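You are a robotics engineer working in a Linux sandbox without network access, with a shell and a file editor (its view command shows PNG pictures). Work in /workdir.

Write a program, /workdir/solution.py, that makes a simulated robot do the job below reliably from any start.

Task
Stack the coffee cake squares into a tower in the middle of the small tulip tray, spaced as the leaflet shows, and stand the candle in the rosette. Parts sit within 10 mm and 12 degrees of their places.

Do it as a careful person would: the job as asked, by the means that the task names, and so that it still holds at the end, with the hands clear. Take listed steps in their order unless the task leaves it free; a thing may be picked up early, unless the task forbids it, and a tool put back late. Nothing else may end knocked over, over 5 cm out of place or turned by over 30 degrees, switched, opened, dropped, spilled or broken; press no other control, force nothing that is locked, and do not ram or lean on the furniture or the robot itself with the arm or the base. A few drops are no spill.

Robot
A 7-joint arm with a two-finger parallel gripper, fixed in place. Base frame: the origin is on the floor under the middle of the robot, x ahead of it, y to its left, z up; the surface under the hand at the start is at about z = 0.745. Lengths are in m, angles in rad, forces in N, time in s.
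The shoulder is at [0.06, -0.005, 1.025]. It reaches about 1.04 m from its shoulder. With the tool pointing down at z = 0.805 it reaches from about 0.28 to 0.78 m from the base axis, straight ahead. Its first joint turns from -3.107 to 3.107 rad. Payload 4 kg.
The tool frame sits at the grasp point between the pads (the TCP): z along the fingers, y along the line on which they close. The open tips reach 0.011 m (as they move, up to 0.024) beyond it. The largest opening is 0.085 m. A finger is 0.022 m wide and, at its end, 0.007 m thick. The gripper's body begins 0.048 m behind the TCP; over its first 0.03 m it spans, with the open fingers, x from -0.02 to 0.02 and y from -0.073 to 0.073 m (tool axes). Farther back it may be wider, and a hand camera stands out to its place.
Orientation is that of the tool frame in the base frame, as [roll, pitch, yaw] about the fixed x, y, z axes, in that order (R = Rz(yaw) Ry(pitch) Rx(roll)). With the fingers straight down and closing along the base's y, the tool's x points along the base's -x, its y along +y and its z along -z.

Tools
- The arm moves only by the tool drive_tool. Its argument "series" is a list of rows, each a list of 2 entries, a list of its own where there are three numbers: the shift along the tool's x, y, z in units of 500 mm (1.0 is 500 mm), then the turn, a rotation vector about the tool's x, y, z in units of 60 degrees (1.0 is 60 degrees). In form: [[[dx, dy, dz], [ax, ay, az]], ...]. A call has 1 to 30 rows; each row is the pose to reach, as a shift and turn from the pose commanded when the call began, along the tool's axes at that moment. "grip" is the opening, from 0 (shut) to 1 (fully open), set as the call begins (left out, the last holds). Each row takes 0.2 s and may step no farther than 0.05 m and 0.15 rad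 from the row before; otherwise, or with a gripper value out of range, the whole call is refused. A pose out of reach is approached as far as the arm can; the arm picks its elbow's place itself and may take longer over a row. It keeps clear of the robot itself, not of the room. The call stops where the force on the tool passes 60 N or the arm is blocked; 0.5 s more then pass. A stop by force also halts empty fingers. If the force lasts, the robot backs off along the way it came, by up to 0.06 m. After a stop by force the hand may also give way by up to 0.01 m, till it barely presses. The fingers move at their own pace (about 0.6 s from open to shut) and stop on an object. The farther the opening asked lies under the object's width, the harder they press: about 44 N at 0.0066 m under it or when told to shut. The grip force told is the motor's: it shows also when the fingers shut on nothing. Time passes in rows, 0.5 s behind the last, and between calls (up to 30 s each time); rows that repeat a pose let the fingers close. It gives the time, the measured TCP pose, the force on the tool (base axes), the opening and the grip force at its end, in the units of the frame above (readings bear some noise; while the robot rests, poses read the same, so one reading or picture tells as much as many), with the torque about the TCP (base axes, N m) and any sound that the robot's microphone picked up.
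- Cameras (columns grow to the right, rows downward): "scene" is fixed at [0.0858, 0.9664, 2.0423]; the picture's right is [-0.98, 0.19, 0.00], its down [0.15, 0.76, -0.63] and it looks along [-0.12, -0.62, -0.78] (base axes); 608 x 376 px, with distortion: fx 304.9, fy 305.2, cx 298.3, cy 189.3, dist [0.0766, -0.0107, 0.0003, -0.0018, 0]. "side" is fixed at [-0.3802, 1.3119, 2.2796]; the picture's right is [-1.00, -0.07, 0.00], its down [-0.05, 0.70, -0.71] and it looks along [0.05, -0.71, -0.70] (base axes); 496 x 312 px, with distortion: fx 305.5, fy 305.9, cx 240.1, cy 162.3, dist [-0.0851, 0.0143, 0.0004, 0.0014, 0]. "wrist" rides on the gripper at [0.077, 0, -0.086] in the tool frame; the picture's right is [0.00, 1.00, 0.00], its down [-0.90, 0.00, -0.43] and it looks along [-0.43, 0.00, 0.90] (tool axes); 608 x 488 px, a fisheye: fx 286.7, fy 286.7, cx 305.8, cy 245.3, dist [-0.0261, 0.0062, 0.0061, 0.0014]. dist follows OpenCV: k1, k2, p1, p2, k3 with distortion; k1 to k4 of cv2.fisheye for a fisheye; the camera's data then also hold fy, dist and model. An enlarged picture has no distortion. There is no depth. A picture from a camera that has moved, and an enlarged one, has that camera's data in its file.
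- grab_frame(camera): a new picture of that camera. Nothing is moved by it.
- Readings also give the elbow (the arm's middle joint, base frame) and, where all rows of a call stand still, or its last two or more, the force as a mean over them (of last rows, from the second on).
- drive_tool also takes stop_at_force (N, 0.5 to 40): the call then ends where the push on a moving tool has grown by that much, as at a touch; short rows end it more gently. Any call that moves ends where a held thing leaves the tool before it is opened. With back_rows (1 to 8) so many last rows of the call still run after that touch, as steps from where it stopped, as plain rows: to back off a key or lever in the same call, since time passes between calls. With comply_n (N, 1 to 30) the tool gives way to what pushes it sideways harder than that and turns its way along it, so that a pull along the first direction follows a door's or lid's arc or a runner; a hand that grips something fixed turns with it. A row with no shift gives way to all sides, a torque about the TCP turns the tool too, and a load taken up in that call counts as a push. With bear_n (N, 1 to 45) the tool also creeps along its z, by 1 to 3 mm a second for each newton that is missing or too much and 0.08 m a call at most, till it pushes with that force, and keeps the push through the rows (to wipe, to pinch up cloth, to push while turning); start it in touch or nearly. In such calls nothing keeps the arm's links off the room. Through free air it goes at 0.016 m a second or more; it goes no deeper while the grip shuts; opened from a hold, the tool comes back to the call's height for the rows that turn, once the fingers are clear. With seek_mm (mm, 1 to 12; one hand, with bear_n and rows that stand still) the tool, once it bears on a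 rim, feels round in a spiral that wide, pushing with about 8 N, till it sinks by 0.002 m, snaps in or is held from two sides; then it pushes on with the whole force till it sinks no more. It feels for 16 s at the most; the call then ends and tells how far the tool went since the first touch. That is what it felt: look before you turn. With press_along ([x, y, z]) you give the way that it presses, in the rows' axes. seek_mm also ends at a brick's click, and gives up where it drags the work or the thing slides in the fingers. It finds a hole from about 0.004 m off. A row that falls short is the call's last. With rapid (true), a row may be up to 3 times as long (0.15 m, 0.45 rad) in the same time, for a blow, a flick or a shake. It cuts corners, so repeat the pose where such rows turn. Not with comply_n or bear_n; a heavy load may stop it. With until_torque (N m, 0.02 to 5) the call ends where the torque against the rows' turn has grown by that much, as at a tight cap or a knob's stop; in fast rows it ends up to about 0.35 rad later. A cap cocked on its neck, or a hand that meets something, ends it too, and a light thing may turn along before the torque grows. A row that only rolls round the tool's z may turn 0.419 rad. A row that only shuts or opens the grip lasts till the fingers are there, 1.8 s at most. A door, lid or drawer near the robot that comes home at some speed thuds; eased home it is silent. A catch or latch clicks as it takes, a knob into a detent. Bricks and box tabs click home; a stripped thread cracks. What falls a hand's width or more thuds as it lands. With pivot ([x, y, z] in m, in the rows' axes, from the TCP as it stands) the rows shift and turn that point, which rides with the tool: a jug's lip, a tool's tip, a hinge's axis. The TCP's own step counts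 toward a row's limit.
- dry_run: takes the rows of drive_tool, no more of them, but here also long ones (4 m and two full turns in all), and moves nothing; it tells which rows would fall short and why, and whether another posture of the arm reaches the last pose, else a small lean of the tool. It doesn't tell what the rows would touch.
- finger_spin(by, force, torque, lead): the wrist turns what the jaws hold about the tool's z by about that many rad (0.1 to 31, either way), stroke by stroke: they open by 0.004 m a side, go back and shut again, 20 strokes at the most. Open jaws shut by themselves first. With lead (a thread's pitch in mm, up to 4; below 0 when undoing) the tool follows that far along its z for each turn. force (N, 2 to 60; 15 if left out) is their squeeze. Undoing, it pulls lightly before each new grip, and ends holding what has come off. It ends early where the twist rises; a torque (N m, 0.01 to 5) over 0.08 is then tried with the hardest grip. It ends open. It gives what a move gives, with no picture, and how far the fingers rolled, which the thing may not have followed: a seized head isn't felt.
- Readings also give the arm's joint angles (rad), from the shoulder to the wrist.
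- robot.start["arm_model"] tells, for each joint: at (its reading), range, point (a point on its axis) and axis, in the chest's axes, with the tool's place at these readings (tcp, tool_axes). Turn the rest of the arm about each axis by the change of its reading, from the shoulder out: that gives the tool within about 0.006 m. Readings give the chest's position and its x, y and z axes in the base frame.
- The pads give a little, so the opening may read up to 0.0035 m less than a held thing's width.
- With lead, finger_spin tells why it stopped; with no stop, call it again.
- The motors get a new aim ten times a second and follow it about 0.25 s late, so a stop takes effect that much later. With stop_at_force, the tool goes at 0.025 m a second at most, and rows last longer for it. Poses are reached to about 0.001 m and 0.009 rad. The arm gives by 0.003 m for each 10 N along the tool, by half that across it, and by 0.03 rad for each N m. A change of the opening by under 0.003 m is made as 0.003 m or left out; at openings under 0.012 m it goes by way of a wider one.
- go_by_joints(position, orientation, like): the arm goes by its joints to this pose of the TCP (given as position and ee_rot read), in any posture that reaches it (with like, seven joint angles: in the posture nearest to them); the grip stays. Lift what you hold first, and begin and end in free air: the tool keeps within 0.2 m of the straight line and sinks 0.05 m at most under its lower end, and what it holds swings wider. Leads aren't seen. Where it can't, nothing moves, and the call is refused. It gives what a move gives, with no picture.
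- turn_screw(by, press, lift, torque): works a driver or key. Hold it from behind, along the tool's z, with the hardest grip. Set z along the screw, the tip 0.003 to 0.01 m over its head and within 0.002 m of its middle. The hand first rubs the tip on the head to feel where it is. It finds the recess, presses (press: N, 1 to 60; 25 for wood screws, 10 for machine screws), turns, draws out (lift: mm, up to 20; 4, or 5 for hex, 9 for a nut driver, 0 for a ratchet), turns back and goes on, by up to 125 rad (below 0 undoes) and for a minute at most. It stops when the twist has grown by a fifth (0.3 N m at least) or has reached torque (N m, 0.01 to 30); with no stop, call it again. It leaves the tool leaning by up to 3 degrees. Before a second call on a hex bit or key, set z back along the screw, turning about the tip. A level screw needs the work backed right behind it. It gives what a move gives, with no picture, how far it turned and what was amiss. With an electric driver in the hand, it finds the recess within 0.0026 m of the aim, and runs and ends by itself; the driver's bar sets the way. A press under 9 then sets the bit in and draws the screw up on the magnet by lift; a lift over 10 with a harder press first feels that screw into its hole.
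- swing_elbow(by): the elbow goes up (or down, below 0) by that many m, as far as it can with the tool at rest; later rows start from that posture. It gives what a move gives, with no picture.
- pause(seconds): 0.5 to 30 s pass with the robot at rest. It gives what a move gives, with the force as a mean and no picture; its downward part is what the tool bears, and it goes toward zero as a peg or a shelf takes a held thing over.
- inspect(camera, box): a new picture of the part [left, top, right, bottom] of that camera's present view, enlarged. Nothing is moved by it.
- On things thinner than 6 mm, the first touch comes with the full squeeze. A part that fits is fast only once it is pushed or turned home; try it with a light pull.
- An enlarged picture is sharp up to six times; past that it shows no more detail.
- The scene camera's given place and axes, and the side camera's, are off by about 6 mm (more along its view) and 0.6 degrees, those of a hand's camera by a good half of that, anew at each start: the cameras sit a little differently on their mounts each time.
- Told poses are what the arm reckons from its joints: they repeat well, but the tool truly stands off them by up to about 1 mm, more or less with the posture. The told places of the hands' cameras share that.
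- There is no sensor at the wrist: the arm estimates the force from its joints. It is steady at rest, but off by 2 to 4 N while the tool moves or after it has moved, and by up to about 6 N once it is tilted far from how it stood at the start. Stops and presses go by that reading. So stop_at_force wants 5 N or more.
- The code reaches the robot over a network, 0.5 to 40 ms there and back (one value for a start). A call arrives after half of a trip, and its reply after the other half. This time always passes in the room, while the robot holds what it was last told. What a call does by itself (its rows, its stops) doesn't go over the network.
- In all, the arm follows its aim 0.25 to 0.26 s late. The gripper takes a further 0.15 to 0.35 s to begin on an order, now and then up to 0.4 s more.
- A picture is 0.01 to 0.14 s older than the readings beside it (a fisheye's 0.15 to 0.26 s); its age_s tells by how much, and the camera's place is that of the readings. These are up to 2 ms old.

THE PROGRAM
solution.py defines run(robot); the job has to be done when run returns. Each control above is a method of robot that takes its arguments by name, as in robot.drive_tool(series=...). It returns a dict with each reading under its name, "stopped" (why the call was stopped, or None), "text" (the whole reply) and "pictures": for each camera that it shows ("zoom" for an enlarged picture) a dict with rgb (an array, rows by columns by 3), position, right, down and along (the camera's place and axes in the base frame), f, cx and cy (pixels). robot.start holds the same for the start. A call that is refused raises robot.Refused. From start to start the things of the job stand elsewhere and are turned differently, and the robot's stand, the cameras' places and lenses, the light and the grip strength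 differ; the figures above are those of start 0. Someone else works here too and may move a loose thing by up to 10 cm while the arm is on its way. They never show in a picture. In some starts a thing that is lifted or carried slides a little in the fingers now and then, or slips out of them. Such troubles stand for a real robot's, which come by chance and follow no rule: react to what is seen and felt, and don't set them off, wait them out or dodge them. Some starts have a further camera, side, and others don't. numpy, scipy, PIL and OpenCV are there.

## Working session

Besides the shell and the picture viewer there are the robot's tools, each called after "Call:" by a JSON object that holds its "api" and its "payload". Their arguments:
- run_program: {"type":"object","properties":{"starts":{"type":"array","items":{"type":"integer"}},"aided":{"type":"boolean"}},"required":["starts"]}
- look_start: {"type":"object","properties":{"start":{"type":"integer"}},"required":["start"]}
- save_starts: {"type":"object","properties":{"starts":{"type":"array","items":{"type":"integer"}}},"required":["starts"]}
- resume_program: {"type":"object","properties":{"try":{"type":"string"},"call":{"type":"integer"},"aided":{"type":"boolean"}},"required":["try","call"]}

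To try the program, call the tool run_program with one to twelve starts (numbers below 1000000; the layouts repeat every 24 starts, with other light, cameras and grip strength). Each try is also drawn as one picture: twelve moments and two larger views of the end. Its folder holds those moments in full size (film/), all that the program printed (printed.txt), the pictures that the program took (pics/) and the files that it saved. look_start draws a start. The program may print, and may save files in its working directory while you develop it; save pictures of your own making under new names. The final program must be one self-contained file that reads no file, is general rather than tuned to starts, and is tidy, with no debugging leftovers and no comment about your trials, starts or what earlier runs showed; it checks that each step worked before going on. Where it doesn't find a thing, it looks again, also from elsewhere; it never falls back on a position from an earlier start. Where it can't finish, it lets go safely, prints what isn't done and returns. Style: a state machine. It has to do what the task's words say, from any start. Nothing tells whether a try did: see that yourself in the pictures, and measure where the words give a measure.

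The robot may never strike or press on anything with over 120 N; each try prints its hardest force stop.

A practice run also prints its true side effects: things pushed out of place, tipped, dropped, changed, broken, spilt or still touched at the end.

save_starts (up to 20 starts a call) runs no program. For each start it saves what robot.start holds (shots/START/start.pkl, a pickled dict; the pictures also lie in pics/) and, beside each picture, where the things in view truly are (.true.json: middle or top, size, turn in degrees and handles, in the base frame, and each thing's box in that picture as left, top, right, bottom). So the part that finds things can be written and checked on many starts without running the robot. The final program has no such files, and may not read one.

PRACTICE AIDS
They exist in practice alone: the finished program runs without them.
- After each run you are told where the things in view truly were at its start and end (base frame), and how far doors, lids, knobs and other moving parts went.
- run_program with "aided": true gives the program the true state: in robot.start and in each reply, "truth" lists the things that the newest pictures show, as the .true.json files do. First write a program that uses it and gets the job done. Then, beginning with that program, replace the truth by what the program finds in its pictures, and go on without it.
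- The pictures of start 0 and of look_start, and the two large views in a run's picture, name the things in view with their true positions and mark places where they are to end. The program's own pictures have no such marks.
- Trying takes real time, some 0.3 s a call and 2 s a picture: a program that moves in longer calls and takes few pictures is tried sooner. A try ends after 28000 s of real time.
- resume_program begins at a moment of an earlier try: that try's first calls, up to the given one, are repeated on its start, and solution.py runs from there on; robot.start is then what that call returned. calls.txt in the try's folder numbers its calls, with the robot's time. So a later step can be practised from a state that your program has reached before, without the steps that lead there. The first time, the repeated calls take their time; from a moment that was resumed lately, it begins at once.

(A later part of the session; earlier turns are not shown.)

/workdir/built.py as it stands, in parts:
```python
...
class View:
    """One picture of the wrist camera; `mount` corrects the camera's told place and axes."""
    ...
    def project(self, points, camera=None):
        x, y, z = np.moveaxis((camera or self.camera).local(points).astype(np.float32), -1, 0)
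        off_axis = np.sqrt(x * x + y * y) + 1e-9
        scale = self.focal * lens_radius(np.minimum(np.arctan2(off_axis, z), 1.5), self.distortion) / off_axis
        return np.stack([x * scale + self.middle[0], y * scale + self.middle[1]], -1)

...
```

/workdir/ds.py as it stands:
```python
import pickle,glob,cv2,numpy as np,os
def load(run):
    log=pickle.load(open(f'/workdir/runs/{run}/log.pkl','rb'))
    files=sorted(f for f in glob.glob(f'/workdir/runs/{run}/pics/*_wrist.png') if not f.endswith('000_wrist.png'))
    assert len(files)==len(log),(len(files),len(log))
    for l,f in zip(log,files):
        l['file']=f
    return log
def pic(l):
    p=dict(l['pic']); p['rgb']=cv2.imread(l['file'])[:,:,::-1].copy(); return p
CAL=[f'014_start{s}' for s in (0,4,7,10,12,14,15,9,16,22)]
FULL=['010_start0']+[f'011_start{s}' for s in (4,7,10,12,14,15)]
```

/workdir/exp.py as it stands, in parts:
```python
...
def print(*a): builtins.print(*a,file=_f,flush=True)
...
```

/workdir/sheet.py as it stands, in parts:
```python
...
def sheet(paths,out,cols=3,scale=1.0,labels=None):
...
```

```bash
cd /workdir && cat src/b_vision.py
```

```text
# ---------------------------------------------------------------- pictures

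SPONGE, TRAY_WHITE, CANDLE_BLUE = range(len(KINDS), len(KINDS) + 3)
FIELD_OF_VIEW = 1.0


def colour_classes(rgb):
    """How well each pixel suits each icing (in the order of KINDS), sponge, tray and candle."""
    log = np.log(cv2.GaussianBlur(rgb, (0, 0), 1.2) + 4)
    warmth, rose = log[..., 0] - log[..., 2], log[..., 0] - log[..., 1]
    hue, red = rose / np.maximum(warmth, 0.03), rose - 0.33 * warmth
    rows, columns = warmth.shape
    light = log[..., 0] - np.log(np.percentile(rgb[rows // 12:3 * rows // 5, columns // 6:-columns // 6], 75) + 4)
    return np.dstack([
        ramp(hue, 0.42, 0.55) * ramp(hue, 1.0, 0.8) * ramp(light, 0, -0.6),
        ramp(warmth, 0.32, 0.22) * ramp(red, 0.03, 0) * ramp(red, -0.1, -0.06) * ramp(light, -1.4, -1.0),
        (0.4 * ramp(warmth, 0.25, 0.4) + 0.6 * ramp(warmth, 0.6, 0.78)) * ramp(np.abs(red), 0.1, 0.05),
        ramp(hue, 0.7, 0.9) * ramp(hue, 1.4, 1.2) * ramp(warmth, 0.08, 0.18) * ramp(warmth, 0.7, 0.5)
        * ramp(light, -1.3, -0.8),
        ramp(red, 0.02, 0.07) * ramp(red, 0.45, 0.35) * ramp(warmth, 0.35, 0.75) * ramp(light, -0.1, -0.5),
        ramp(np.abs(warmth), 0.17, 0.08) * ramp(np.abs(rose), 0.1, 0.05) * ramp(light, -1.3, -0.9),
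        ramp(warmth, -0.15, -0.4) * ramp(rose - warmth, 0.03, 0.1) * ramp(log[..., 2], 3.0, 3.4)])


def lens_radius(angle, distortion):
    """Distance from the picture's centre, in focal lengths, of a ray at `angle` from the axis."""
    if distortion is None:
        return np.tan(np.minimum(angle, 1.3))
    square = angle * angle
    k1, k2, k3, k4 = distortion
    return angle * (1 + square * (k1 + square * (k2 + square * (k3 + square * k4))))


@lru_cache(maxsize=4)
def pixel_rays(shape, focal, middle, distortion):
    """The ray of every second pixel, in the camera's axes."""
    rows, columns = np.mgrid[:shape[0]:2, :shape[1]:2] + 0.5
    offset = np.dstack([columns - middle[0], rows - middle[1]]) / focal
    angles = np.linspace(0, 1.3, 400)
    angle = np.interp(np.linalg.norm(offset, axis=2), lens_radius(angles, distortion), angles)
    return np.dstack([unit(offset + 1e-9) * np.sin(angle)[..., None], np.cos(angle)])


class View:
    """One picture of the wrist camera; `mount` corrects the camera's told place and axes."""

    def __init__(self, picture, hand, mount):
        self.rgb = np.asarray(picture["rgb"], np.float32)[..., :3]
        self.focal, self.middle = float(picture["f"]), (float(picture["cx"]), float(picture["cy"]))
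        fisheye = picture.get("model") == "fisheye"
        self.distortion = tuple(float(k) for k in picture["dist"]) if fisheye else None
        axes = Rotation.from_matrix(np.array([picture[name] for name in ("right", "down", "along")]).T).as_matrix()
        self.told = Frame(np.array(picture["position"], float), axes)
        self.hand = hand
        self.classes = colour_classes(self.rgb)
        smooth = cv2.GaussianBlur(self.rgb, (0, 0), 0.9)
        level = cv2.GaussianBlur(self.rgb.mean(2), (0, 0), 6)[..., None] + 25
        self.slopes = [cv2.Sobel(smooth, cv2.CV_32F, *way, ksize=1) / level for way in ((1, 0), (0, 1))]
        self.remount(mount)

    def remount(self, mount):
        self.camera = self.told.nudged(mount, self.told.axes)
        rays = pixel_rays(self.rgb.shape[:2], self.focal, self.middle, self.distortion)
        self.rays = rays @ self.camera.axes.T
        self.free = np.where(rays[..., 2] > np.cos(FIELD_OF_VIEW), np.inf, 0)
        self.free[[0, -1]] = self.free[:, [0, -1]] = 0
        self.free = self.depth(self.hand)

    def depth(self, boxes):
        """How far each ray gets before it meets the hand or one of the boxes."""
        depth = self.free.copy()
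        for box in boxes:
            box = replace(box, half=box.half + 0.0015)
            way = box.centre - self.camera.centre
            spread = way @ way - box.half @ box.half
            near = self.rays @ way > (np.sqrt(spread) if spread > 0 else -np.inf)
            depth[near] = np.minimum(depth[near], box.entry(self.camera.centre, self.rays[near]))
        return depth

    def project(self, points, camera=None):
        x, y, z = np.moveaxis((camera or self.camera).local(points).astype(np.float32), -1, 0)
        off_axis = np.sqrt(x * x + y * y) + 1e-9
        scale = self.focal * lens_radius(np.minimum(np.arctan2(off_axis, z), 1.5), self.distortion) / off_axis
        return np.stack([x * scale + self.middle[0], y * scale + self.middle[1]], -1)

    def lookup(self, points, depth):
        """Row and column of each point, and whether nothing hides it."""
        pixels = self.project(points) + 0.5
        row = np.clip(pixels[..., 1], 0, self.rgb.shape[0] - 1).astype(int)
        column = np.clip(pixels[..., 0], 0, self.rgb.shape[1] - 1).astype(int)
        way = points - self.camera.centre
        return row, column, np.einsum("...i,...i", way, way) < depth[row // 2, column // 2] ** 2

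    def find_edges(self, pixels, normals, sign, reach):
        """Offset along each normal (pixels) of the best colour step within reach, and its strength."""
        steps = np.linspace(-1, 1, 41)
        spots = (pixels[:, None] + normals[:, None] * (reach[:, None] * steps)[..., None]).astype(np.float32)
        across = sum(cv2.remap(slope, spots[..., 0], spots[..., 1], cv2.INTER_CUBIC) * normals[:, axis, None, None]
                     for axis, slope in enumerate(self.slopes))
        strength = np.linalg.norm(across, axis=2) * np.where(across.sum(2) * sign[:, None] < 0, 0.35, 1)
        peaks = np.zeros_like(strength)
        inner = strength[:, 1:-1]
        peaks[:, 1:-1] = inner * ((inner >= strength[:, :-2]) & (inner >= strength[:, 2:]))
        best = (np.sqrt(peaks) * (1 - 0.5 * steps ** 2)).argmax(1)
        return steps[best] * reach, peaks[np.arange(len(best)), best]


def sights_of(views, others=()):
    """Pairs each view with its depth picture of the other things."""
    boxes = [box for thing in others for box in thing.boxes]
    return [(view, view.depth(boxes)) for view in views]


@dataclass
class Fit:
    """A fitted thing, its steps from the guess, the share of its edges found, and their number."""
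    thing: Frame
    step: np.ndarray
    support: float
    points: int


def fit_outline(make, sights, spread, reaches, camera=lambda step, view: view.camera):
    """Lays the outline of make(step) on the edges in the pictures; `spread` is each step's prior."""
    spread = np.asarray(spread, float)
    step, support, points = np.zeros(len(spread)), 0.0, 0
    for reach in reaches:
        trials = [step] + list(step + 0.01 * np.diag(spread))
        things = [make(trial) for trial in trials]
        rows, misses, weights = [], [], []
        for view, depth in sights:
            eye = view.camera.centre
            spots, ways, shown, sign = things[0].outline(eye)
            shown = shown & view.lookup(spots, depth)[2]
            if not shown.any():
                continue
            pixels = np.array([view.project(thing.outline(eye)[0][shown], camera(trial, view))
                               for trial, thing in zip(trials, things)], float)
            ahead = view.project(spots[shown] + 0.002 * unit(ways[shown]), camera(step, view))
            normals = unit(ahead - pixels[0] + 1e-9) @ np.array([[0, 1], [-1, 0]])
            scale = view.focal / np.linalg.norm(spots[shown] - eye, axis=1)
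            offset, strength = view.find_edges(pixels[0], normals, sign[shown], 1.5 + reach * scale)
            noise = 0.5 + 0.0004 * scale
            rows.append(((pixels[1:] - pixels[0]) * normals).sum(2).T / 0.01 / noise[:, None])
            misses.append(offset / noise)
            weights.append(ramp(strength, 0.03, 0.12))
        if not rows:
            return Fit(make(step), step, 0.0, 0)
        rows, misses, weights = np.vstack(rows), np.concatenate(misses), np.concatenate(weights)
        change = np.zeros(len(step))
        for tolerance in np.geomspace(max(reach / 0.001, 1.2), 1.2, 6):
            trust = weights / (1 + ((misses - rows @ change) / tolerance) ** 2)
            change = np.linalg.solve((rows.T * trust) @ rows + np.eye(len(step)),
                                     rows.T @ (trust * misses) - step / spread)
        step = step + change * spread
        support, points = np.mean(weights * (np.abs(misses - rows @ change) < 1.5)), len(rows)
    return Fit(make(step), step, support, points)


# ---------------------------------------------------------------- finding the tray

def grid_over(area, spacing, height):
    x, y = (np.arange(low, high + spacing / 2, spacing) for low, high in np.transpose(area))
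    return np.stack(np.meshgrid(x, y, [height], indexing="ij"), -1)[:, :, 0]


def fit_tray(tray, sights):
    return fit_outline(lambda s: tray.nudged(np.array([s[0], s[1], 0, 0, 0, s[2]])), sights,
                       [0.01, 0.01, 0.1], (0.008, 0.004, 0.002))


def search_tray(sights, table):
    """The best fit of a rim that is white within and not white without."""
    spacing = 0.004
    ground = grid_over(WORK_AREA + [[-0.2], [0.2]], spacing, table + (TRAY_SIDE + TRAY_END) / 2)
    white = np.zeros(ground.shape[:2], np.float32)
    for view, depth in sights:
        row, column, seen = view.lookup(ground, depth)
        white += seen * (view.classes[row, column, TRAY_WHITE] - 0.5)
    around = grid_over([[-0.224] * 2, [0.224] * 2], spacing, 0)
    yaws, scores = np.radians(np.arange(-90, 90, 3)), []
    for yaw in yaws:
        beyond = (np.abs(around @ turn(UP * yaw))[..., :2] - TRAY_HALF).max(-1)
        kernel = -np.sign(beyond) * (np.abs(beyond) < 0.016)
        scores.append(cv2.filter2D(white, -1, kernel.astype(np.float32), borderType=cv2.BORDER_CONSTANT))
    k, i, j = np.unravel_index(np.argmax(scores), np.shape(scores))
    return fit_tray(Tray(np.r_[ground[i, j, :2], table], turn(UP * yaws[k])), sights)


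def calibrate(tray, views):
    """Fits the tray's place (steps 0 to 3) and the camera's mounting (steps 4 to 9) together."""
    return fit_outline(lambda s: tray.nudged(np.array([s[0], s[1], s[2], 0, 0, s[3]])), sights_of(views),
                       [0.02, 0.02, 0.0003, 0.1] + [0.002] * 3 + [0.004] * 3, (0.014, 0.01, 0.006, 0.003, 0.002),
                       lambda s, view: view.told.nudged(s[4:], view.told.axes))


# ---------------------------------------------------------------- finding cakes

def colour_scores(centres, axes, sights):
    """How well cakes at these poses show sponge and each icing, and how much of them is in sight."""
    turned = np.swapaxes(axes, -1, -2)
    samples = centres[:, None, None] + (FACE_SAMPLES.reshape(-1, 3) @ turned).reshape(-1, *FACE_SAMPLES.shape)
    middles, normals = centres[:, None] + FACE_MIDDLES @ turned, FACE_NORMALS @ turned
    sponge, icing = np.zeros(len(centres)), np.zeros((len(centres), len(KINDS)))
    in_sight = np.zeros((len(centres), 6))
    for view, depth in sights:
        way = view.camera.centre - middles
        distance = np.linalg.norm(way, axis=2)
        weight = np.clip((way * normals).sum(2) / distance - 0.15, 0, 0.5) * 0.3 / np.maximum(distance, 0.15)
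        pose, face = np.nonzero(weight)
        row, column, seen = view.lookup(samples[pose, face], depth)
        share = seen * weight[pose, face, None] / seen.shape[1]
        in_sight[pose, face] += share.sum(1)
        top = face == 0
        icing[pose[top]] += (view.classes[row[top], column[top], :len(KINDS)] * share[top, :, None]).sum(1)
        sponge += np.bincount(pose, (view.classes[row, column, SPONGE] * share).sum(1) * ~top, len(centres))
    sides, tops = in_sight[:, 1:].sum(1), in_sight[:, 0]
    total = 2 * sides + tops + 0.1
    return (2 * sponge[:, None] + icing) / total[:, None], total


def colour_score(cake, sights):
    scores, in_sight = colour_scores(cake.centre[None], cake.axes, sights)
    return scores[0, KINDS.index(cake.kind)], in_sight[0]


def climb(cake, sights, spread, axes=np.eye(3), rounds=6):
    """The pose near this one whose colours suit best, by sampling ever more narrowly."""
    random = np.random.default_rng(0)
    mean, spread = np.zeros(6), np.array(spread, float)
    for _ in range(rounds):
        steps = mean + spread * random.standard_normal((250, 6))
        scores = colour_scores(cake.centre + steps[:, :3] @ axes.T, turn(steps[:, 3:] @ axes.T) @ cake.axes, sights)
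        best = steps[np.argsort(scores[0][:, KINDS.index(cake.kind)])[-25:]]
        mean, spread = best.mean(0), 0.25 * spread + 0.85 * best.std(0)
    return cake.nudged(mean, axes)


def fit_cake(cake, sights, spread, axes=np.eye(3)):
    return fit_outline(lambda s: cake.nudged(s, axes), sights, np.maximum(spread, 1e-4), (0.004, 0.0025, 0.0015))


@dataclass
class Sighting:
    """A cake with the evidence for it."""
    cake: Cake
    colour: float
    support: float
    points: int

    @property
    def merit(self):
        return self.colour + self.support if self.points >= 12 else 0.0


def sight_cake(cake, sights, spread, axes=np.eye(3)):
    fit = fit_cake(cake, sights, spread, axes)
    return Sighting(fit.thing, colour_score(fit.thing, sights)[0], fit.support, fit.points)


def overlap(cake, others):
    """How deep the cake would stand in the other things."""
    inner = cake.out(np.vstack([FACE_MIDDLES, FACE_SAMPLES.reshape(-1, 3), np.zeros(3)]))
    return max([-box.distance(inner).min() for thing in others for box in thing.boxes], default=-1)


def cake_seeds(sights, area, feet, attitudes, kinds, others, count):
    """The poses of a coarse grid that stand out by their colours, best first."""
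    columns = [KINDS.index(kind) for kind in kinds]
    seeds = []
    for foot in feet:
        ground = grid_over(area, 0.009, foot)
        vacant = np.ones(ground.shape[:2], bool)
        for box in (box for thing in others for box in thing.boxes):
            vacant &= box.distance(ground + UP * CAKE_HALF[2]) > 0.012
        scores = np.zeros(ground.shape[:2] + (len(attitudes), len(kinds)))
        lifts = [Box(UP, axes, CAKE_HALF).height * UP for axes in attitudes]
        for k, axes in enumerate(attitudes):
            colours, in_sight = colour_scores(ground[vacant] + lifts[k], axes, sights)
            scores[vacant, k] = colours[:, columns] * ramp(in_sight, 0, 1)[:, None]
        best = scores.max((2, 3))
        for i, j in zip(*np.nonzero((best == maximum_filter(best, 5)) & (best > 0.3))):
            k, kind = np.unravel_index(scores[i, j].argmax(), scores.shape[2:])
            seeds.append((best[i, j], Cake(ground[i, j] + lifts[k], attitudes[k], kinds[kind])))
    return [cake for _, cake in sorted(seeds, key=lambda seed: -seed[0])[:count]]
```

```bash
cd /workdir && cat alib.py && cat exp.py && cat aided.py
```

```text
import numpy as np, cv2, pickle
from scipy.spatial.transform import Rotation as Rot
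def rot(yaw, lean): return Rot.from_euler('xyz',[np.pi,-lean,yaw])
def wrap(a,p=2*np.pi): return (a+p/2)%p-p/2
class Arm:
    def __init__(s, robot):
        s.r = robot; s.take(robot.start); s.n=0; s.log=[]
    def take(s,r):
        s.last=r
        s.p = np.array(r['position'], float); s.R = Rot.from_euler('xyz', r['ee_rot'])
        s.yaw=r['ee_rot'][2]; s.lean=-r['ee_rot'][1]
        extra=[l for l in r['text'].split('\n') if not l.startswith(('time','position','ee_rot','wrist_f','moment','width','finger_f','joint','elbow','chest','mean f','stops so','stopped in'))]
        if extra or r['stopped']: print('   !!',r['time'],(r['stopped'] or '')[:40],extra,r['width'],r['finger_force'])
    def path(s, pts, step=0.035, **kw):
        poses=[]; a=np.r_[s.p,s.yaw,s.lean]
        for b in pts:
            b=np.array(b,float)
            n=max(1,int(np.ceil(max(np.linalg.norm((b-a)[:3])/step,np.linalg.norm((b-a)[3:])/0.13))))
            poses+=[a+(b-a)*k/n for k in range(1,n+1)]; a=b
        while poses:
            part,poses=poses[:30],poses[30:]
            rows=[[list(s.R.inv().apply(q[:3]-s.p)/0.5),list((s.R.inv()*rot(q[3],q[4])).as_rotvec()/(np.pi/3))] for q in part]
            s.take(s.r.drive_tool(series=rows,**kw))
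            if s.last['stopped']:
                p=s.p.copy(); s.take(s.r.pause(seconds=0.5)); p1=s.p.copy(); s.take(s.r.pause(seconds=0.5)); print('   settle',np.round((p1-p)*1e3,1),np.round((s.p-p)*1e3,1)); return False
        return True
    def grip(s,w):
        s.take(s.r.drive_tool(series=[[[0,0,0],[0,0,0]]],grip=min(1,w/0.085))); return s.last
    def look(s,tag):
        r=s.r.grab_frame(camera='wrist'); pic=r['pictures']['wrist']
        s.log.append(dict(tag=tag,pic={k:v for k,v in pic.items() if k!='rgb'},truth=r['truth'],last={k:v for k,v in s.last.items() if k not in('pictures','truth')}))
        pickle.dump(s.log,open('log.pkl','wb'))
        return r['truth']
def reach(p,yaw,lean):
    w=np.array(p)-0.3095*rot(yaw,lean).apply([0,0,1]); return np.linalg.norm(w-[0.06,0,1.025])
def sq_dist(P,t):
    c,s=np.cos(np.radians(t['yaw'])),np.sin(np.radians(t['yaw'])); d=P-np.array(t['centre'][:2])
    q=np.abs(np.c_[d@[c,s],d@[-s,c]])-t['size'][0]/2
    return np.linalg.norm(np.maximum(q,0),axis=1).min()
def clearance(c,yaw,others,half=0.03):
    u=np.array([np.cos(yaw),np.sin(yaw)]); v=np.array([-u[1],u[0]])
    P=np.array([c[:2]+a*u+b*v for a in(-0.013,0,0.013) for b in(-half-0.012,-half,half,half+0.012)])
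    return min([sq_dist(P,t) for t in others]+[0.015])
def short(t): return t['name'][:5],t['centre'],t['yaw'],t['tilt']
DEPTH=0.020
import builtins
_f=open('out.txt','w')
def print(*a): builtins.print(*a,file=_f,flush=True)
import builtins
_f=open('out.txt','w')
def print(*a): builtins.print(*a,file=_f,flush=True)
def run(robot):
    a=Arm(robot)
    a.take(robot.go_by_joints(position=[0.55,0,1.08],orientation=[np.pi,-0.3,0],like=[0,0.4,0,1.4,0,1.1,0]))
    T=a.look('over'); cd=np.array([t for t in T if 'birthday' in t['name']][0]['centre']); az=np.arctan2(cd[1],cd[0]-0.06)
    for yaw,lean in((az+2.2,-0.55),):
        g=np.array([cd[0],cd[1],0.812])-rot(yaw,lean).apply([0,0,0.012])
        a.path([[0.6,-0.2,1.0,yaw,lean],[*g[:2],0.89,yaw,lean]],grip=0.4); a.path([[*g[:2],0.89,yaw,lean]]); a.look('chover'); print(a.last['joint angles'],a.p-g)
        a.path([[*g,yaw,lean]],step=0.02); a.look('cat')
        robot.inspect(camera='wrist',box=[226,210,386,370])
        r=a.grip(0.008); print('grip',r['width'],r['finger_force'],r['wrist_force'])
        a.path([[*g[:2],g[2]+0.03,yaw,lean]],step=0.01)
        a.path([[*g[:2],0.88,yaw,lean],[0.6,-0.05,0.93,yaw,lean]]); V=a.look('clifted')
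        robot.inspect(camera='wrist',box=[190,160,420,390])
        robot.inspect(camera='wrist',box=[256,170,356,270])
        a.path([[0.4,-0.05,0.93,yaw,lean]]); V=a.look('clifted')
        robot.inspect(camera='wrist',box=[190,160,420,390])
        a.path([[0.4,-0.05,0.81,yaw,lean]]); a.grip(0.05); a.path([[0.4,-0.05,0.88,yaw,lean],[0.33,-0.05,0.88,0,0.3]],grip=1); T=a.look('lying')
        c=[t for t in T if 'birthday' in t['name']][0]; print(c); c=c['centre']
        for yaw,lean,d in((0,0.3,0.06),(1.5,0.3,0.06),(-1.5,0.6,0.1)):
            p=np.array(c)+[0,0,0.2]-rot(yaw,lean).apply([0.077,0,-0.086]); q=[*p,yaw,lean]; a.path([q,q]); a.look('lying')
            robot.inspect(camera='wrist',box=[226,120,386,280])
import numpy as np, cv2, pickle
from scipy.spatial.transform import Rotation as Rot
def rot(yaw, lean): return Rot.from_euler('xyz',[np.pi,-lean,yaw])
def wrap(a,p=2*np.pi): return (a+p/2)%p-p/2
class Arm:
    def __init__(s, robot):
        s.r = robot; s.take(robot.start); s.n=0; s.log=[]
    def take(s,r):
        s.last=r
        s.p = np.array(r['position'], float); s.R = Rot.from_euler('xyz', r['ee_rot'])
        s.yaw=r['ee_rot'][2]; s.lean=-r['ee_rot'][1]
        extra=[l for l in r['text'].split('\n') if not l.startswith(('time','position','ee_rot','wrist_f','moment','width','finger_f','joint','elbow','chest','mean f'))]
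        if extra or r['stopped']: print('   !!',r['time'],r['stopped'],extra,r['width'],r['finger_force'])
    def path(s, pts, step=0.035, **kw):
        poses=[]; a=np.r_[s.p,s.yaw,s.lean]
        for b in pts:
            b=np.array(b,float)
            n=max(1,int(np.ceil(max(np.linalg.norm((b-a)[:3])/step,np.linalg.norm((b-a)[3:])/0.13))))
            poses+=[a+(b-a)*k/n for k in range(1,n+1)]; a=b
        while poses:
            part,poses=poses[:30],poses[30:]
            rows=[[list(s.R.inv().apply(q[:3]-s.p)/0.5),list((s.R.inv()*rot(q[3],q[4])).as_rotvec()/(np.pi/3))] for q in part]
            s.take(s.r.drive_tool(series=rows,**kw))
            if s.last['stopped']: return False
        return True
    def grip(s,w):
        s.take(s.r.drive_tool(series=[[[0,0,0],[0,0,0]]],grip=min(1,w/0.085))); return s.last
    def look(s,tag):
        r=s.r.grab_frame(camera='wrist'); pic=r['pictures']['wrist']
        s.log.append(dict(tag=tag,pic={k:v for k,v in pic.items() if k!='rgb'},truth=r['truth'],last={k:v for k,v in s.last.items() if k not in('pictures','truth')}))
        pickle.dump(s.log,open('log.pkl','wb'))
        return r['truth']
def reach(p,yaw,lean):
    w=np.array(p)-0.3095*rot(yaw,lean).apply([0,0,1]); return np.linalg.norm(w-[0.06,0,1.025])
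def sq_dist(P,t):
    c,s=np.cos(np.radians(t['yaw'])),np.sin(np.radians(t['yaw'])); d=P-np.array(t['centre'][:2])
    q=np.abs(np.c_[d@[c,s],d@[-s,c]])-t['size'][0]/2
    return np.linalg.norm(np.maximum(q,0),axis=1).min()
def clearance(c,yaw,others,half=0.03):
    u=np.array([np.cos(yaw),np.sin(yaw)]); v=np.array([-u[1],u[0]])
    P=np.array([c[:2]+a*u+b*v for a in(-0.013,0,0.013) for b in(-half-0.012,-half,half,half+0.012)])
    return min([sq_dist(P,t) for t in others]+[0.015])
def short(t): return t['name'][:5],t['centre'],t['yaw'],t['tilt']
DEPTH=0.020
import builtins
_f=open('out.txt','w')
def print(*a): builtins.print(*a,file=_f,flush=True)
def run(robot):
    a=Arm(robot)
    a.take(robot.go_by_joints(position=[0.58,0,1.06],orientation=[np.pi,-0.3,0],like=[0,0.4,0,1.4,0,1.1,0]))
    print('start',[short(t) for t in robot.start['truth']])
    T=a.look('survey')
    for y in (0.3,-0.3):
        a.path([[0.55,y,1.02,0,0.3]]); a.look('survey')
    a.path([[0.58,0,1.06,0,0.3]])
    slots=[('choco',0,0,0)]+[('choco',i,j,0) for i in(1,-1) for j in(1,-1)]+[('white',i,j,0) for i,j in((1,0),(-1,0),(0,1),(0,-1))]+[('coffe',i/2,j/2,1) for i in(1,-1) for j in(1,-1)]+[('roset',0,0,2)]
    def world():
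        return robot.grab_frame(camera='scene')['truth']
    T=world(); prev=robot.start['truth']
    def changes(T,tag):
        nonlocal prev
        for t in T:
            if not any(o['name']==t['name'] and np.allclose(o['centre'],t['centre'],atol=0.0011) for o in prev) and any(o['name']==t['name'] for o in prev): print('     moved',tag,short(t))
        prev=T
    changes(T,'survey')
    for kind,i,j,level in slots:
      for attempt in range(3):
        tray=[t for t in T if 'tray' in t['name']][0]
        ty=wrap(np.radians(tray['yaw']),np.pi/2); tc=np.array(tray['centre'][:2]); M=np.array([[np.cos(ty),-np.sin(ty)],[np.sin(ty),np.cos(ty)]])
        things=[t for t in T if 'square' in t['name'] or 'birthday' in t['name']]
        best=None
        for t in things:
            if not t['name'].startswith(kind) or np.abs(M.T@(t['centre'][:2]-tc)).max()<0.1: continue
            c=np.array(t['centre']); az=np.arctan2(c[1],c[0]-0.06)
            for k in(-1,0,1):
                yaw=wrap(np.radians(t['yaw']),np.pi/2)+k*np.pi/2
                for lean in(0,.1,-.1,.2,-.2,.3,-.3,.4,-.4,.5,-.5):
                    if reach([c[0],c[1],0.87],yaw,lean)<0.715:
                        sc=clearance(c,yaw,[o for o in things if o is not t])-abs(lean)*0.01-abs(yaw)*0.001
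                        if best is None or sc>best[0]: best=sc,t,yaw,lean
                        break
        if best is None: print('none');break
        sc,t,yaw,lean=best
        print(kind,i,j,'pick',short(t),round(yaw,2),lean,round(sc,4))
        def tcp(c,top,yaw,lean): return np.array([c[0],c[1],top-DEPTH+0.006])-rot(yaw,lean).apply([0,0,0.0165])
        top=t['foot_top_z'][0]+0.036
        g=tcp(t['centre'],top,yaw,lean)
        hi=max(0.885,a.p[2] if a.p[2]<0.95 else 0)
        a.path([[*a.p[:2],max(hi,a.p[2]),a.yaw,a.lean],[*g[:2],hi,yaw,lean],[*g[:2],g[2]+0.06,yaw,lean]],grip=0.06/0.085)
        V=a.look('hover')
        if not any(o['name']==t['name'] and np.allclose(o['centre'],t['centre'],atol=0.0021) for o in V):
            T=world(); changes(T,'hover'); continue
        a.path([[*g,yaw,lean]],step=0.02)
        a.look('at')
        r=a.grip(0.044); print('   grip',r['time'],r['width'],r['finger_force'])
        hi=0.885+0.02*(level==2)
        a.path([[*g[:2],g[2]+0.01,yaw,lean],[*g[:2],hi,yaw,lean]],step=0.025)
        def held(V,tag):
            o=min([o for o in V if o['name']==t['name']],key=lambda o:np.linalg.norm(o['centre']-a.p))
            print('  ',tag,a.last['time'],a.last['width'],a.last['finger_force'],np.round(a.R.inv().apply(o['centre']-a.p)*1e3,1),o['tilt'],round(np.degrees(wrap(np.radians(o['yaw'])-a.yaw,np.pi/2))))
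            return o
        o=held(a.look('lifted'),'lifted')
        if np.linalg.norm(o['centre']-a.p)>0.04: T=world(); changes(T,'lost'); continue
        c=tc+M@[i*0.064,j*0.064]
        py=ty
        if kind=='white' and i: py=ty+(np.pi/2 if ty<0.3 else -np.pi/2)
        p=tcp(c,0.749+0.036*(level+1)+0.001,py,lean)
        ok=a.path([[*p[:2],max(hi,p[2]+0.045),py,lean]]) or (a.last['finger_force']>0.6 and a.path([[*p[:2],max(hi,p[2]+0.045),py,lean]]))
        V=a.look('above'); o=held(V,'above')
        if np.linalg.norm(o['centre']-a.p)>0.04: T=world(); changes(T,'lost'); continue
        a.path([[*p[:2],p[2]+0.01,py,lean],[*p,py,lean]],step=0.015)
        held(a.look('down'),'down')
        r=a.grip(0.052)
        a.path([[*p[:2],p[2]+0.07,py,lean]],step=0.02)
        a.look('placed')
        print('   want',np.round(c,4),round(np.degrees(ty)),r['width'])
        T=world(); changes(T,'placed')
        break
    V=T
    a.path([[*a.p[:2],0.98,a.yaw,a.lean],[0.65,tc[1]-0.3,0.98,0,0.3]],grip=0.4)
    V=a.look('candle'); cd=np.array([t for t in V if 'birthday' in t['name']][0]['centre'])
    yaw=np.arctan2(cd[1],cd[0]); lean=0.35
    g=np.array([cd[0],cd[1],0.812])-rot(yaw,lean).apply([0,0,0.012])
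    a.path([[*g[:2],0.89,yaw,lean]]); a.look('chover')
    a.path([[*g,yaw,lean]],step=0.02); a.look('cat')
    r=a.grip(0.008); print('grip',r['width'],r['finger_force'],r['wrist_force'])
    a.path([[*g[:2],g[2]+0.005,yaw,lean]],step=0.002); print(a.last['wrist_force'])
    a.path([[*g[:2],g[2]+0.03,yaw,lean]],step=0.01); print(a.last['wrist_force'])
    a.path([[*g[:2],0.97,yaw,lean]]); V=a.look('clifted')
    robot.inspect(camera='wrist',box=[230,200,380,400])
    ro=np.array([t for t in T if 'rosette' in t['name']][0]['centre'])
    p=g+[ro[0]-cd[0],ro[1]-cd[1],ro[2]+0.025-0.773]
    a.path([[*p[:2],0.97,yaw,lean],[*p[:2],p[2]+0.02,yaw,lean]]); V=a.look('cabove'); print([short(t) for t in V if t['name'][:4] in('birt','rose')])
    robot.inspect(camera='wrist',box=[230,180,380,380])
    for dz in (0.012,0.006,0.002,0):
        a.path([[*p[:2],p[2]+dz,yaw,lean]],step=0.004); print(dz,a.last['wrist_force'],a.p-p)
    a.look('cdown')
    a.grip(0.03); a.path([[*p[:2],p[2]+0.07,yaw,lean]],step=0.02); a.look('end')
    robot.inspect(camera='wrist',box=[230,150,380,350])
    changes(world(),'end')
```

```bash
cd /workdir && ls runs/017_start0 runs/017_start0/pics && cat runs/017_start0/out.txt && cat t5.py t6.py sheet.py && python -c "
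import pickle
l=pickle.load(open('runs/017_start0/log.pkl','rb'))
for x in l:
    print(x['tag'],x['last']['position'],x['last']['ee_rot'],x['last']['width'],[t for t in x['truth'] if 'birth' in t['name'] or 'holder' in t['name']])
print(l[0]['pic'])
print([t['name'] for t in l[0]['truth']])
print(l[0]['truth'])
"
```

```text
runs/017_start0:
calls.txt
film
film.png
log.pkl
out.txt
pics
printed.txt
solution.py

runs/017_start0/pics:
000_scene.json
000_scene.png
000_side.json
000_side.png
000_wrist.json
000_wrist.png
003_wrist.json
003_wrist.png
007_wrist.json
007_wrist.png
009_wrist.json
009_wrist.png
010_zoom.json
010_zoom.png
015_wrist.json
015_wrist.png
016_zoom.json
016_zoom.png
017_zoom.json
017_zoom.png
019_wrist.json
019_wrist.png
020_zoom.json
020_zoom.png
025_wrist.json
025_wrist.png
027_wrist.json
027_wrist.png
028_zoom.json
028_zoom.png
030_wrist.json
030_wrist.png
031_zoom.json
031_zoom.png
034_wrist.json
034_wrist.png
035_zoom.json
035_zoom.png
[-0.356, 1.112, -0.213, 0.663, 0.745, 1.223, 1.777] [0.00052772 0.00068261 0.06746971]
grip 0.0099 26.6 [-2.3, 0.4, -1.0]
{'name': 'birthday candle', 'centre': [0.4, -0.055, 0.785], 'size': [0.014, 0.014, 0.079], 'yaw': -90.0, 'tilt': 0, 'foot_top_z': [0.745, 0.824]}
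from mod import *
import pickle,collections
M=pickle.load(open('mounts.pkl','rb')); rng=np.random.default_rng(1)
R=collections.defaultdict(list); bad=[]
for r in FULL:
    n=int(r.split('start')[1]); L=load(r)
    for k,l in enumerate(L):
        if l['tag'] not in('hover','at','lifted','above','down','placed'): continue
        v=mkview(l,M[n]); T=true_cakes(l['truth']); tool=tool_of(l['last'])
        if not T: continue
        t=min(T,key=lambda t:np.linalg.norm((t.centre-tool.out([0,0,.02]))*[1,1,.3])); others=[o for o in T if o is not t]
        if np.linalg.norm((t.centre-tool.out([0,0,.02]))[:2])>0.012: continue
        if any(x['tilt']>3 for x in l['truth'] if 'square' in x['name'] and np.linalg.norm(x['centre']-t.centre)<0.01): continue
        S=sights_of([v],others)
        held=l['tag'] in('lifted','above','down')
        if held: sp=np.array([.003,.001,.004,.02,.08,.03]); ax=tool.axes
        else: sp=np.array([.003,.003,.001,.01,.01,.06]); ax=np.eye(3)
        g=t.nudged(sp*rng.uniform(-1,1,6),ax)
        s=sight_cake(g,S,sp,ax)
        e=np.r_[(s.cake.centre-t.centre)@tool.axes*1e3 if held else (s.cake.centre-t.centre)*1e3,np.degrees([wrap(s.cake.yaw-t.yaw,np.pi/2),s.cake.tilt]),s.colour,s.support,s.points]
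        R[l['tag']].append(e)
        if np.abs(e[:3]).max()>3.5 or s.merit<1.0: bad.append((r,k,l['tag'],t.kind,e,draw(v,others+[s.cake],1,gamma=.6)[120:420,150:460]))
        g=t.nudged(np.r_[rng.choice([-1,1],2)*rng.uniform(.007,.03,2),0,0,0,0]); s=sight_cake(g,S,sp,ax)
        if np.linalg.norm(s.cake.centre-t.centre)>0.005: R['off'].append(np.r_[0,0,0,0,0,s.colour,s.support,s.points])
for k,v in R.items():
    print(k,len(v)); print(np.percentile(v,[1,10,50,90,99],axis=0))
print(len(bad))
for b in bad[:24]: print(b[:5])
sheet([b[5] for b in bad[:24]],'v/a.png',6,1)
from mod import *
import pickle,collections
M=pickle.load(open('mounts.pkl','rb'))
out=[]
for r in FULL:
    n=int(r.split('start')[1]); L=load(r)
    for k,l in enumerate(L):
        if l['tag'] not in('lifted',): continue
        v=mkview(l,M[n]); T=true_cakes(l['truth']); tool=tool_of(l['last'])
        t=min(T,key=lambda t:np.linalg.norm((t.centre-tool.out([0,0,.02])))); others=[o for o in T if o is not t]
        if np.linalg.norm((t.centre-tool.out([0,0,.02])))>0.012: continue
        S=sights_of([v],others); w=l['last']['width']
        def make(s):
            c=t.nudged(np.r_[0,s[0],0,0,0,s[1]],tool.axes); A=tool.axes
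            sc=np.diag(np.array([1,w/0.048,1])+[s[2],s[3],s[4]])
            return replace(c,axes=A@sc@A.T@c.axes)
        f=fit_outline(make,S,[.001,.02,.03,.03,.03],(0.003,0.002,0.0015)); out.append(np.r_[n,w*1e3,l['last']['finger_force'],f.step[2]*48+48,f.step[3]*48+w*1e3,f.step[4]*36+36,f.support])
out=np.array(out)
for n in np.unique(out[:,0]): print(np.median(out[out[:,0]==n],0),out[out[:,0]==n].std(0))
o=out[np.argsort(out[:,1])]; print(o[::8])
import sys,cv2,numpy as np
def sheet(paths,out,cols=3,scale=1.0,labels=None):
    ims=[cv2.imread(p) if isinstance(p,str) else p for p in paths]
    h=max(i.shape[0] for i in ims); w=max(i.shape[1] for i in ims)
    rows=(len(ims)+cols-1)//cols
    S=np.zeros((rows*h,cols*w,3),np.uint8)
    for k,i in enumerate(ims):
        S[k//cols*h:k//cols*h+i.shape[0],k%cols*w:k%cols*w+i.shape[1]]=i
        l=labels[k] if labels else (paths[k] if isinstance(paths[k],str) else str(k))
        cv2.putText(S,str(l)[-40:],(k%cols*w+5,k//cols*h+18),0,0.55,(0,255,255),2)
    if scale!=1: S=cv2.resize(S,None,fx=scale,fy=scale,interpolation=cv2.INTER_AREA if scale<1 else cv2.INTER_CUBIC)
    cv2.imwrite(out,S)
if __name__=='__main__':
    sheet(sys.argv[4:],sys.argv[1],int(sys.argv[2]),float(sys.argv[3]))
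over [0.5495, 0.0001, 1.0801] [3.138, -0.3, 0.0] 0.0851 [{'name': 'birthday candle', 'centre': [0.735, -0.366, 0.798], 'size': [0.014, 0.014, 0.079], 'yaw': -90.0, 'tilt': 0, 'foot_top_z': [0.758, 0.837]}]
chover [0.7347, -0.3591, 0.8897] [-3.14, 0.552, 1.705] 0.0336 [{'name': 'birthday candle', 'centre': [0.735, -0.366, 0.798], 'size': [0.014, 0.014, 0.079], 'yaw': -90.0, 'tilt': 0, 'foot_top_z': [0.758, 0.837]}]
cat [0.7344, -0.3602, 0.8217] [3.138, 0.555, 1.7] 0.0336 [{'name': 'birthday candle', 'centre': [0.735, -0.366, 0.798], 'size': [0.014, 0.014, 0.079], 'yaw': -90.0, 'tilt': 0, 'foot_top_z': [0.758, 0.837]}]
clifted [0.5999, -0.0507, 0.9318] [3.138, 0.55, 1.702] 0.0099 [{'name': 'birthday candle', 'centre': [0.6, -0.056, 0.907], 'size': [0.014, 0.014, 0.079], 'yaw': -90.0, 'tilt': 0, 'foot_top_z': [0.867, 0.946]}]
clifted [0.3995, -0.0498, 0.93] [3.138, 0.548, 1.704] 0.0099 [{'name': 'birthday candle', 'centre': [0.4, -0.055, 0.905], 'size': [0.014, 0.014, 0.079], 'yaw': -90.0, 'tilt': 0, 'foot_top_z': [0.865, 0.945]}]
lying [0.3303, -0.0499, 0.8804] [3.142, -0.3, -0.002] 0.0851 [{'name': 'birthday candle', 'centre': [0.4, -0.055, 0.785], 'size': [0.014, 0.014, 0.079], 'yaw': -90.0, 'tilt': 0, 'foot_top_z': [0.745, 0.824]}]
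lying [0.3512, -0.0546, 0.8798] [-3.14, -0.298, 0.0] 0.0851 [{'name': 'birthday candle', 'centre': [0.4, -0.055, 0.785], 'size': [0.014, 0.014, 0.079], 'yaw': -90.0, 'tilt': 0, 'foot_top_z': [0.745, 0.824]}]
lying [0.3976, -0.1034, 0.8801] [-3.14, -0.299, 1.503] 0.0851 [{'name': 'birthday candle', 'centre': [0.4, -0.055, 0.785], 'size': [0.014, 0.014, 0.079], 'yaw': -90.0, 'tilt': 0, 'foot_top_z': [0.745, 0.824]}]
lying [0.3985, -0.0394, 0.8705] [-3.136, -0.6, -1.508] 0.0851 [{'name': 'birthday candle', 'centre': [0.4, -0.055, 0.785], 'size': [0.014, 0.014, 0.079], 'yaw': -90.0, 'tilt': 0, 'foot_top_z': [0.745, 0.824]}]
{'position': array([5.9740e-01, 4.0000e-04, 1.1846e+00]), 'right': array([-0.0011, -1.    ,  0.0023]), 'down': array([-0.9895,  0.0014,  0.1445]), 'along': array([-0.1445, -0.0022, -0.9895]), 'f': 286.7, 'cx': 305.8, 'cy': 245.3, 'fy': 286.7, 'dist': array([-0.0261,  0.0062,  0.0061,  0.0014]), 'model': 'fisheye', 'age_s': 0.243}
['small tulip tray', 'chocolate-topped cake square', 'white-iced cake square', 'white-iced cake square', 'white-iced cake square', 'chocolate-topped cake square', 'chocolate-topped cake square', 'white-iced cake square', 'chocolate-topped cake square', 'chocolate-topped cake square', 'coffee-iced cake square', 'coffee-iced cake square', 'coffee-iced cake square', 'coffee-iced cake square', 'rosette cake square', 'birthday candle']
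[{'name': 'small tulip tray', 'centre': [0.587, -0.058, 0.761], 'size': [0.333, 0.224, 0.033], 'yaw': -89.0, 'tilt': 0, 'foot_top_z': [0.745, 0.778], 'handles': [[0.584, 0.103, 0.771], [0.589, -0.218, 0.771]]}, {'name': 'chocolate-topped cake square', 'centre': [0.655, -0.284, 0.773], 'size': [0.048, 0.048, 0.036], 'yaw': -88.0, 'tilt': 0, 'foot_top_z': [0.755, 0.791]}, {'name': 'white-iced cake square', 'centre': [0.495, -0.366, 0.773], 'size': [0.048, 0.048, 0.036], 'yaw': -94.0, 'tilt': 0, 'foot_top_z': [0.755, 0.791]}, {'name': 'white-iced cake square', 'centre': [0.655, 0.164, 0.773], 'size': [0.048, 0.048, 0.036], 'yaw': -91.0, 'tilt': 0, 'foot_top_z': [0.755, 0.791]}, {'name': 'white-iced cake square', 'centre': [0.495, -0.284, 0.773], 'size': [0.048, 0.048, 0.036], 'yaw': -83.0, 'tilt': 0, 'foot_top_z': [0.755, 0.791]}, {'name': 'chocolate-topped cake square', 'centre': [0.575, -0.366, 0.773], 'size': [0.048, 0.048, 0.036], 'yaw': -84.0, 'tilt': 0, 'foot_top_z': [0.755, 0.791]}, {'name': 'chocolate-topped cake square', 'centre': [0.735, -0.284, 0.773], 'size': [0.048, 0.048, 0.036], 'yaw': -85.0, 'tilt': 0, 'foot_top_z': [0.755, 0.791]}, {'name': 'white-iced cake square', 'centre': [0.495, 0.164, 0.773], 'size': [0.048, 0.048, 0.036], 'yaw': -92.0, 'tilt': 0, 'foot_top_z': [0.755, 0.791]}, {'name': 'chocolate-topped cake square', 'centre': [0.575, 0.246, 0.773], 'size': [0.048, 0.048, 0.036], 'yaw': -90.0, 'tilt': 0, 'foot_top_z': [0.755, 0.791]}, {'name': 'chocolate-topped cake square', 'centre': [0.655, -0.366, 0.773], 'size': [0.048, 0.048, 0.036], 'yaw': -88.0, 'tilt': 0, 'foot_top_z': [0.755, 0.791]}, {'name': 'coffee-iced cake square', 'centre': [0.575, 0.164, 0.773], 'size': [0.048, 0.048, 0.036], 'yaw': -96.0, 'tilt': 0, 'foot_top_z': [0.755, 0.791]}, {'name':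 'coffee-iced cake square', 'centre': [0.495, 0.246, 0.773], 'size': [0.048, 0.048, 0.036], 'yaw': -89.0, 'tilt': 0, 'foot_top_z': [0.755, 0.791]}, {'name': 'coffee-iced cake square', 'centre': [0.735, 0.246, 0.773], 'size': [0.048, 0.048, 0.036], 'yaw': -93.0, 'tilt': 0, 'foot_top_z': [0.755, 0.791]}, {'name': 'coffee-iced cake square', 'centre': [0.575, -0.284, 0.773], 'size': [0.048, 0.048, 0.036], 'yaw': -85.0, 'tilt': 0, 'foot_top_z': [0.755, 0.791]}, {'name': 'rosette cake square', 'centre': [0.655, 0.246, 0.78], 'size': [0.048, 0.048, 0.05], 'yaw': -96.0, 'tilt': 0, 'foot_top_z': [0.755, 0.805]}, {'name': 'birthday candle', 'centre': [0.735, -0.366, 0.798], 'size': [0.014, 0.014, 0.079], 'yaw': -90.0, 'tilt': 0, 'foot_top_z': [0.758, 0.837]}]
```

View /workdir/start0/pics/000_scene.png

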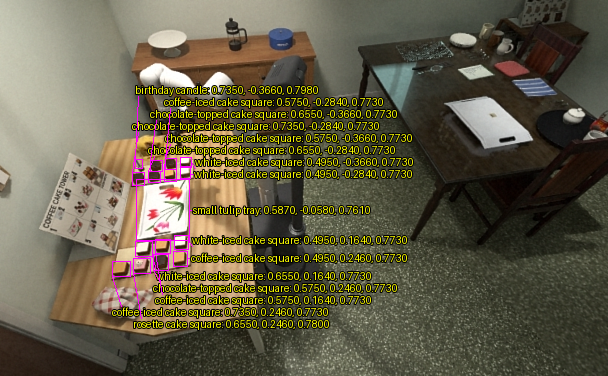

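```bash
cd /workdir && P=runs/017_start0/pics; python -c "
import cv2,json
for n in ('010','016','017','020','028','031','035'):
    print(cv2.imread('$P/%s_zoom.png'%n).shape, json.load(open('$P/%s_zoom.json'%n)))
"; python sheet.py v/a.png 3 0.8 $P/007_wrist.png $P/009_wrist.png $P/015_wrist.png $P/010_zoom.png $P/016_zoom.png $P/020_zoom.png
```

```text
(608, 608, 3) {'position': [0.7195, -0.2507, 0.8545], 'right': [0.9913, 0.1315, 0.0044], 'down': [0.0674, -0.537, 0.8409], 'along': [0.1129, -0.8333, -0.5413], 'f': 982.9, 'cx': 302.9, 'cy': 129.5, 'age_s': 0.226}
(608, 608, 3) {'position': [0.5848, 0.0588, 0.9643], 'right': [0.991, 0.1333, 0.0038], 'down': [0.0695, -0.5408, 0.8382], 'along': [0.1138, -0.8305, -0.5453], 'f': 641.6, 'cx': 306.2, 'cy': 217.6, 'age_s': 0.237}
(608, 608, 3) {'position': [0.5848, 0.0589, 0.9642], 'right': [0.991, 0.1334, 0.0034], 'down': [0.07, -0.5412, 0.838], 'along': [0.1136, -0.8302, -0.5457], 'f': 1681.7, 'cx': 302.7, 'cy': 459.5, 'age_s': 0.234}
(608, 608, 3) {'position': [0.3847, 0.06, 0.9629], 'right': [0.9908, 0.1348, 0.0028], 'down': [0.0713, -0.5417, 0.8375], 'along': [0.1145, -0.8297, -0.5464], 'f': 641.6, 'cx': 306.2, 'cy': 217.6, 'age_s': 0.235}
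(608, 608, 3) {'position': [0.3992, -0.0546, 0.9841], 'right': [0.0001, -1.0, -0.0016], 'down': [-0.9895, -0.0003, 0.1448], 'along': [-0.1448, 0.0015, -0.9895], 'f': 982.2, 'cx': 303.2, 'cy': 480.4, 'age_s': 0.242}
(608, 608, 3) {'position': [0.4007, -0.0551, 0.9847], 'right': [0.9978, -0.0664, -0.0011], 'down': [-0.0655, -0.9873, 0.1453], 'along': [-0.0108, -0.1449, -0.9894], 'f': 982.2, 'cx': 303.2, 'cy': 480.4, 'age_s': 0.256}
(608, 608, 3) {'position': [0.3987, -0.0538, 0.9844], 'right': [-0.9978, -0.0664, -0.0049], 'down': [-0.0649, 0.9858, -0.1547], 'along': [0.0151, -0.1541, -0.9879], 'f': 982.2, 'cx': 303.2, 'cy': 480.4, 'age_s': 0.238}
```

View /workdir/v/a.png

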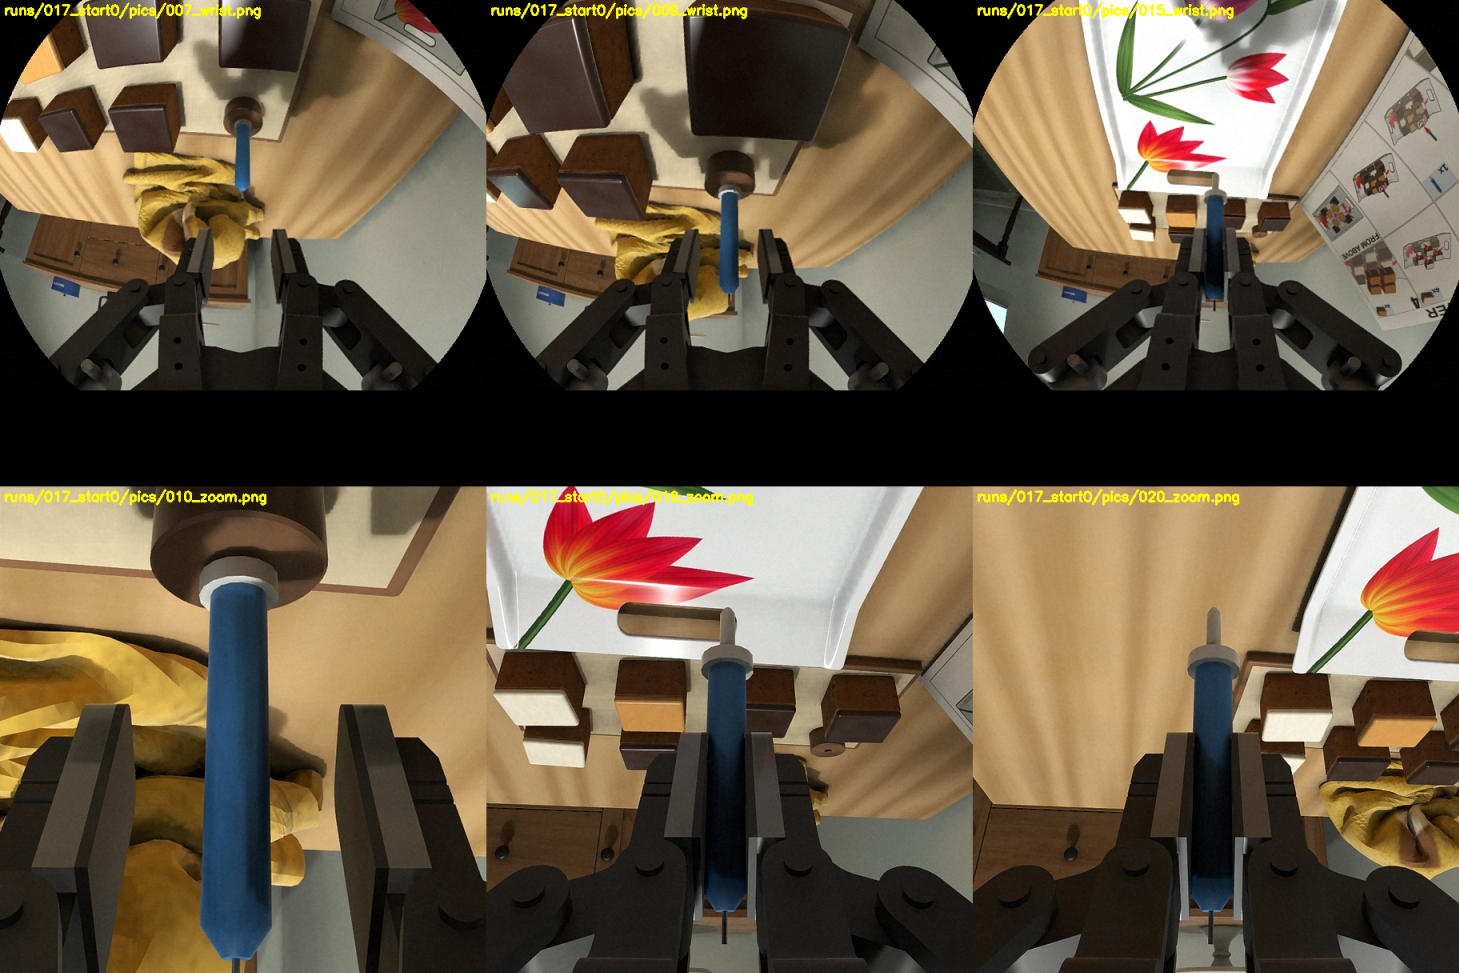

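```bash
cd /workdir && cat > t7.py <<'EOF'
from mod import *
import json,pickle
M=pickle.load(open('mounts.pkl','rb'))
def zoomview(run,n,mount):
    p=json.load(open(f'runs/{run}/pics/{n}_zoom.json')); p['rgb']=cv2.imread(f'runs/{run}/pics/{n}_zoom.png')[:,:,::-1].copy()
    return View(p,[],mount)
if __name__=='__main__':
  ims=[]
  for n,foot in(('010',[0.735,-0.366,0.758]),('020',[0.4,-0.055,0.865])):
    v=zoomview('017_start0',n,M[0]); foot=np.array(foot)
    im=cv2.resize(v.rgb[...,::-1].astype(np.uint8),None,fx=2,fy=2,interpolation=cv2.INTER_CUBIC)
    prof=[(0,0.0005),(0.003,0.002),(0.015,0.002),(0.015,0.007),(0.018,0.007),(0.018,0.005),(0.068,0.005),(0.073,0.002),(0.079,0.0005)]
    a=np.linspace(0,2*np.pi,60)
    for h,r in prof:
        P=foot+np.c_[r*np.cos(a),r*np.sin(a),h+0*a]
        for u in v.project(P): cv2.circle(im,tuple(np.round((u+.5)*2-.5).astype(int)),1,(0,255,0),-1)
    ims.append(im[:,400:850])
  sheet(ims,'v/a.png',2,1)
EOF
python t7.py
```

```text
(no output)
```

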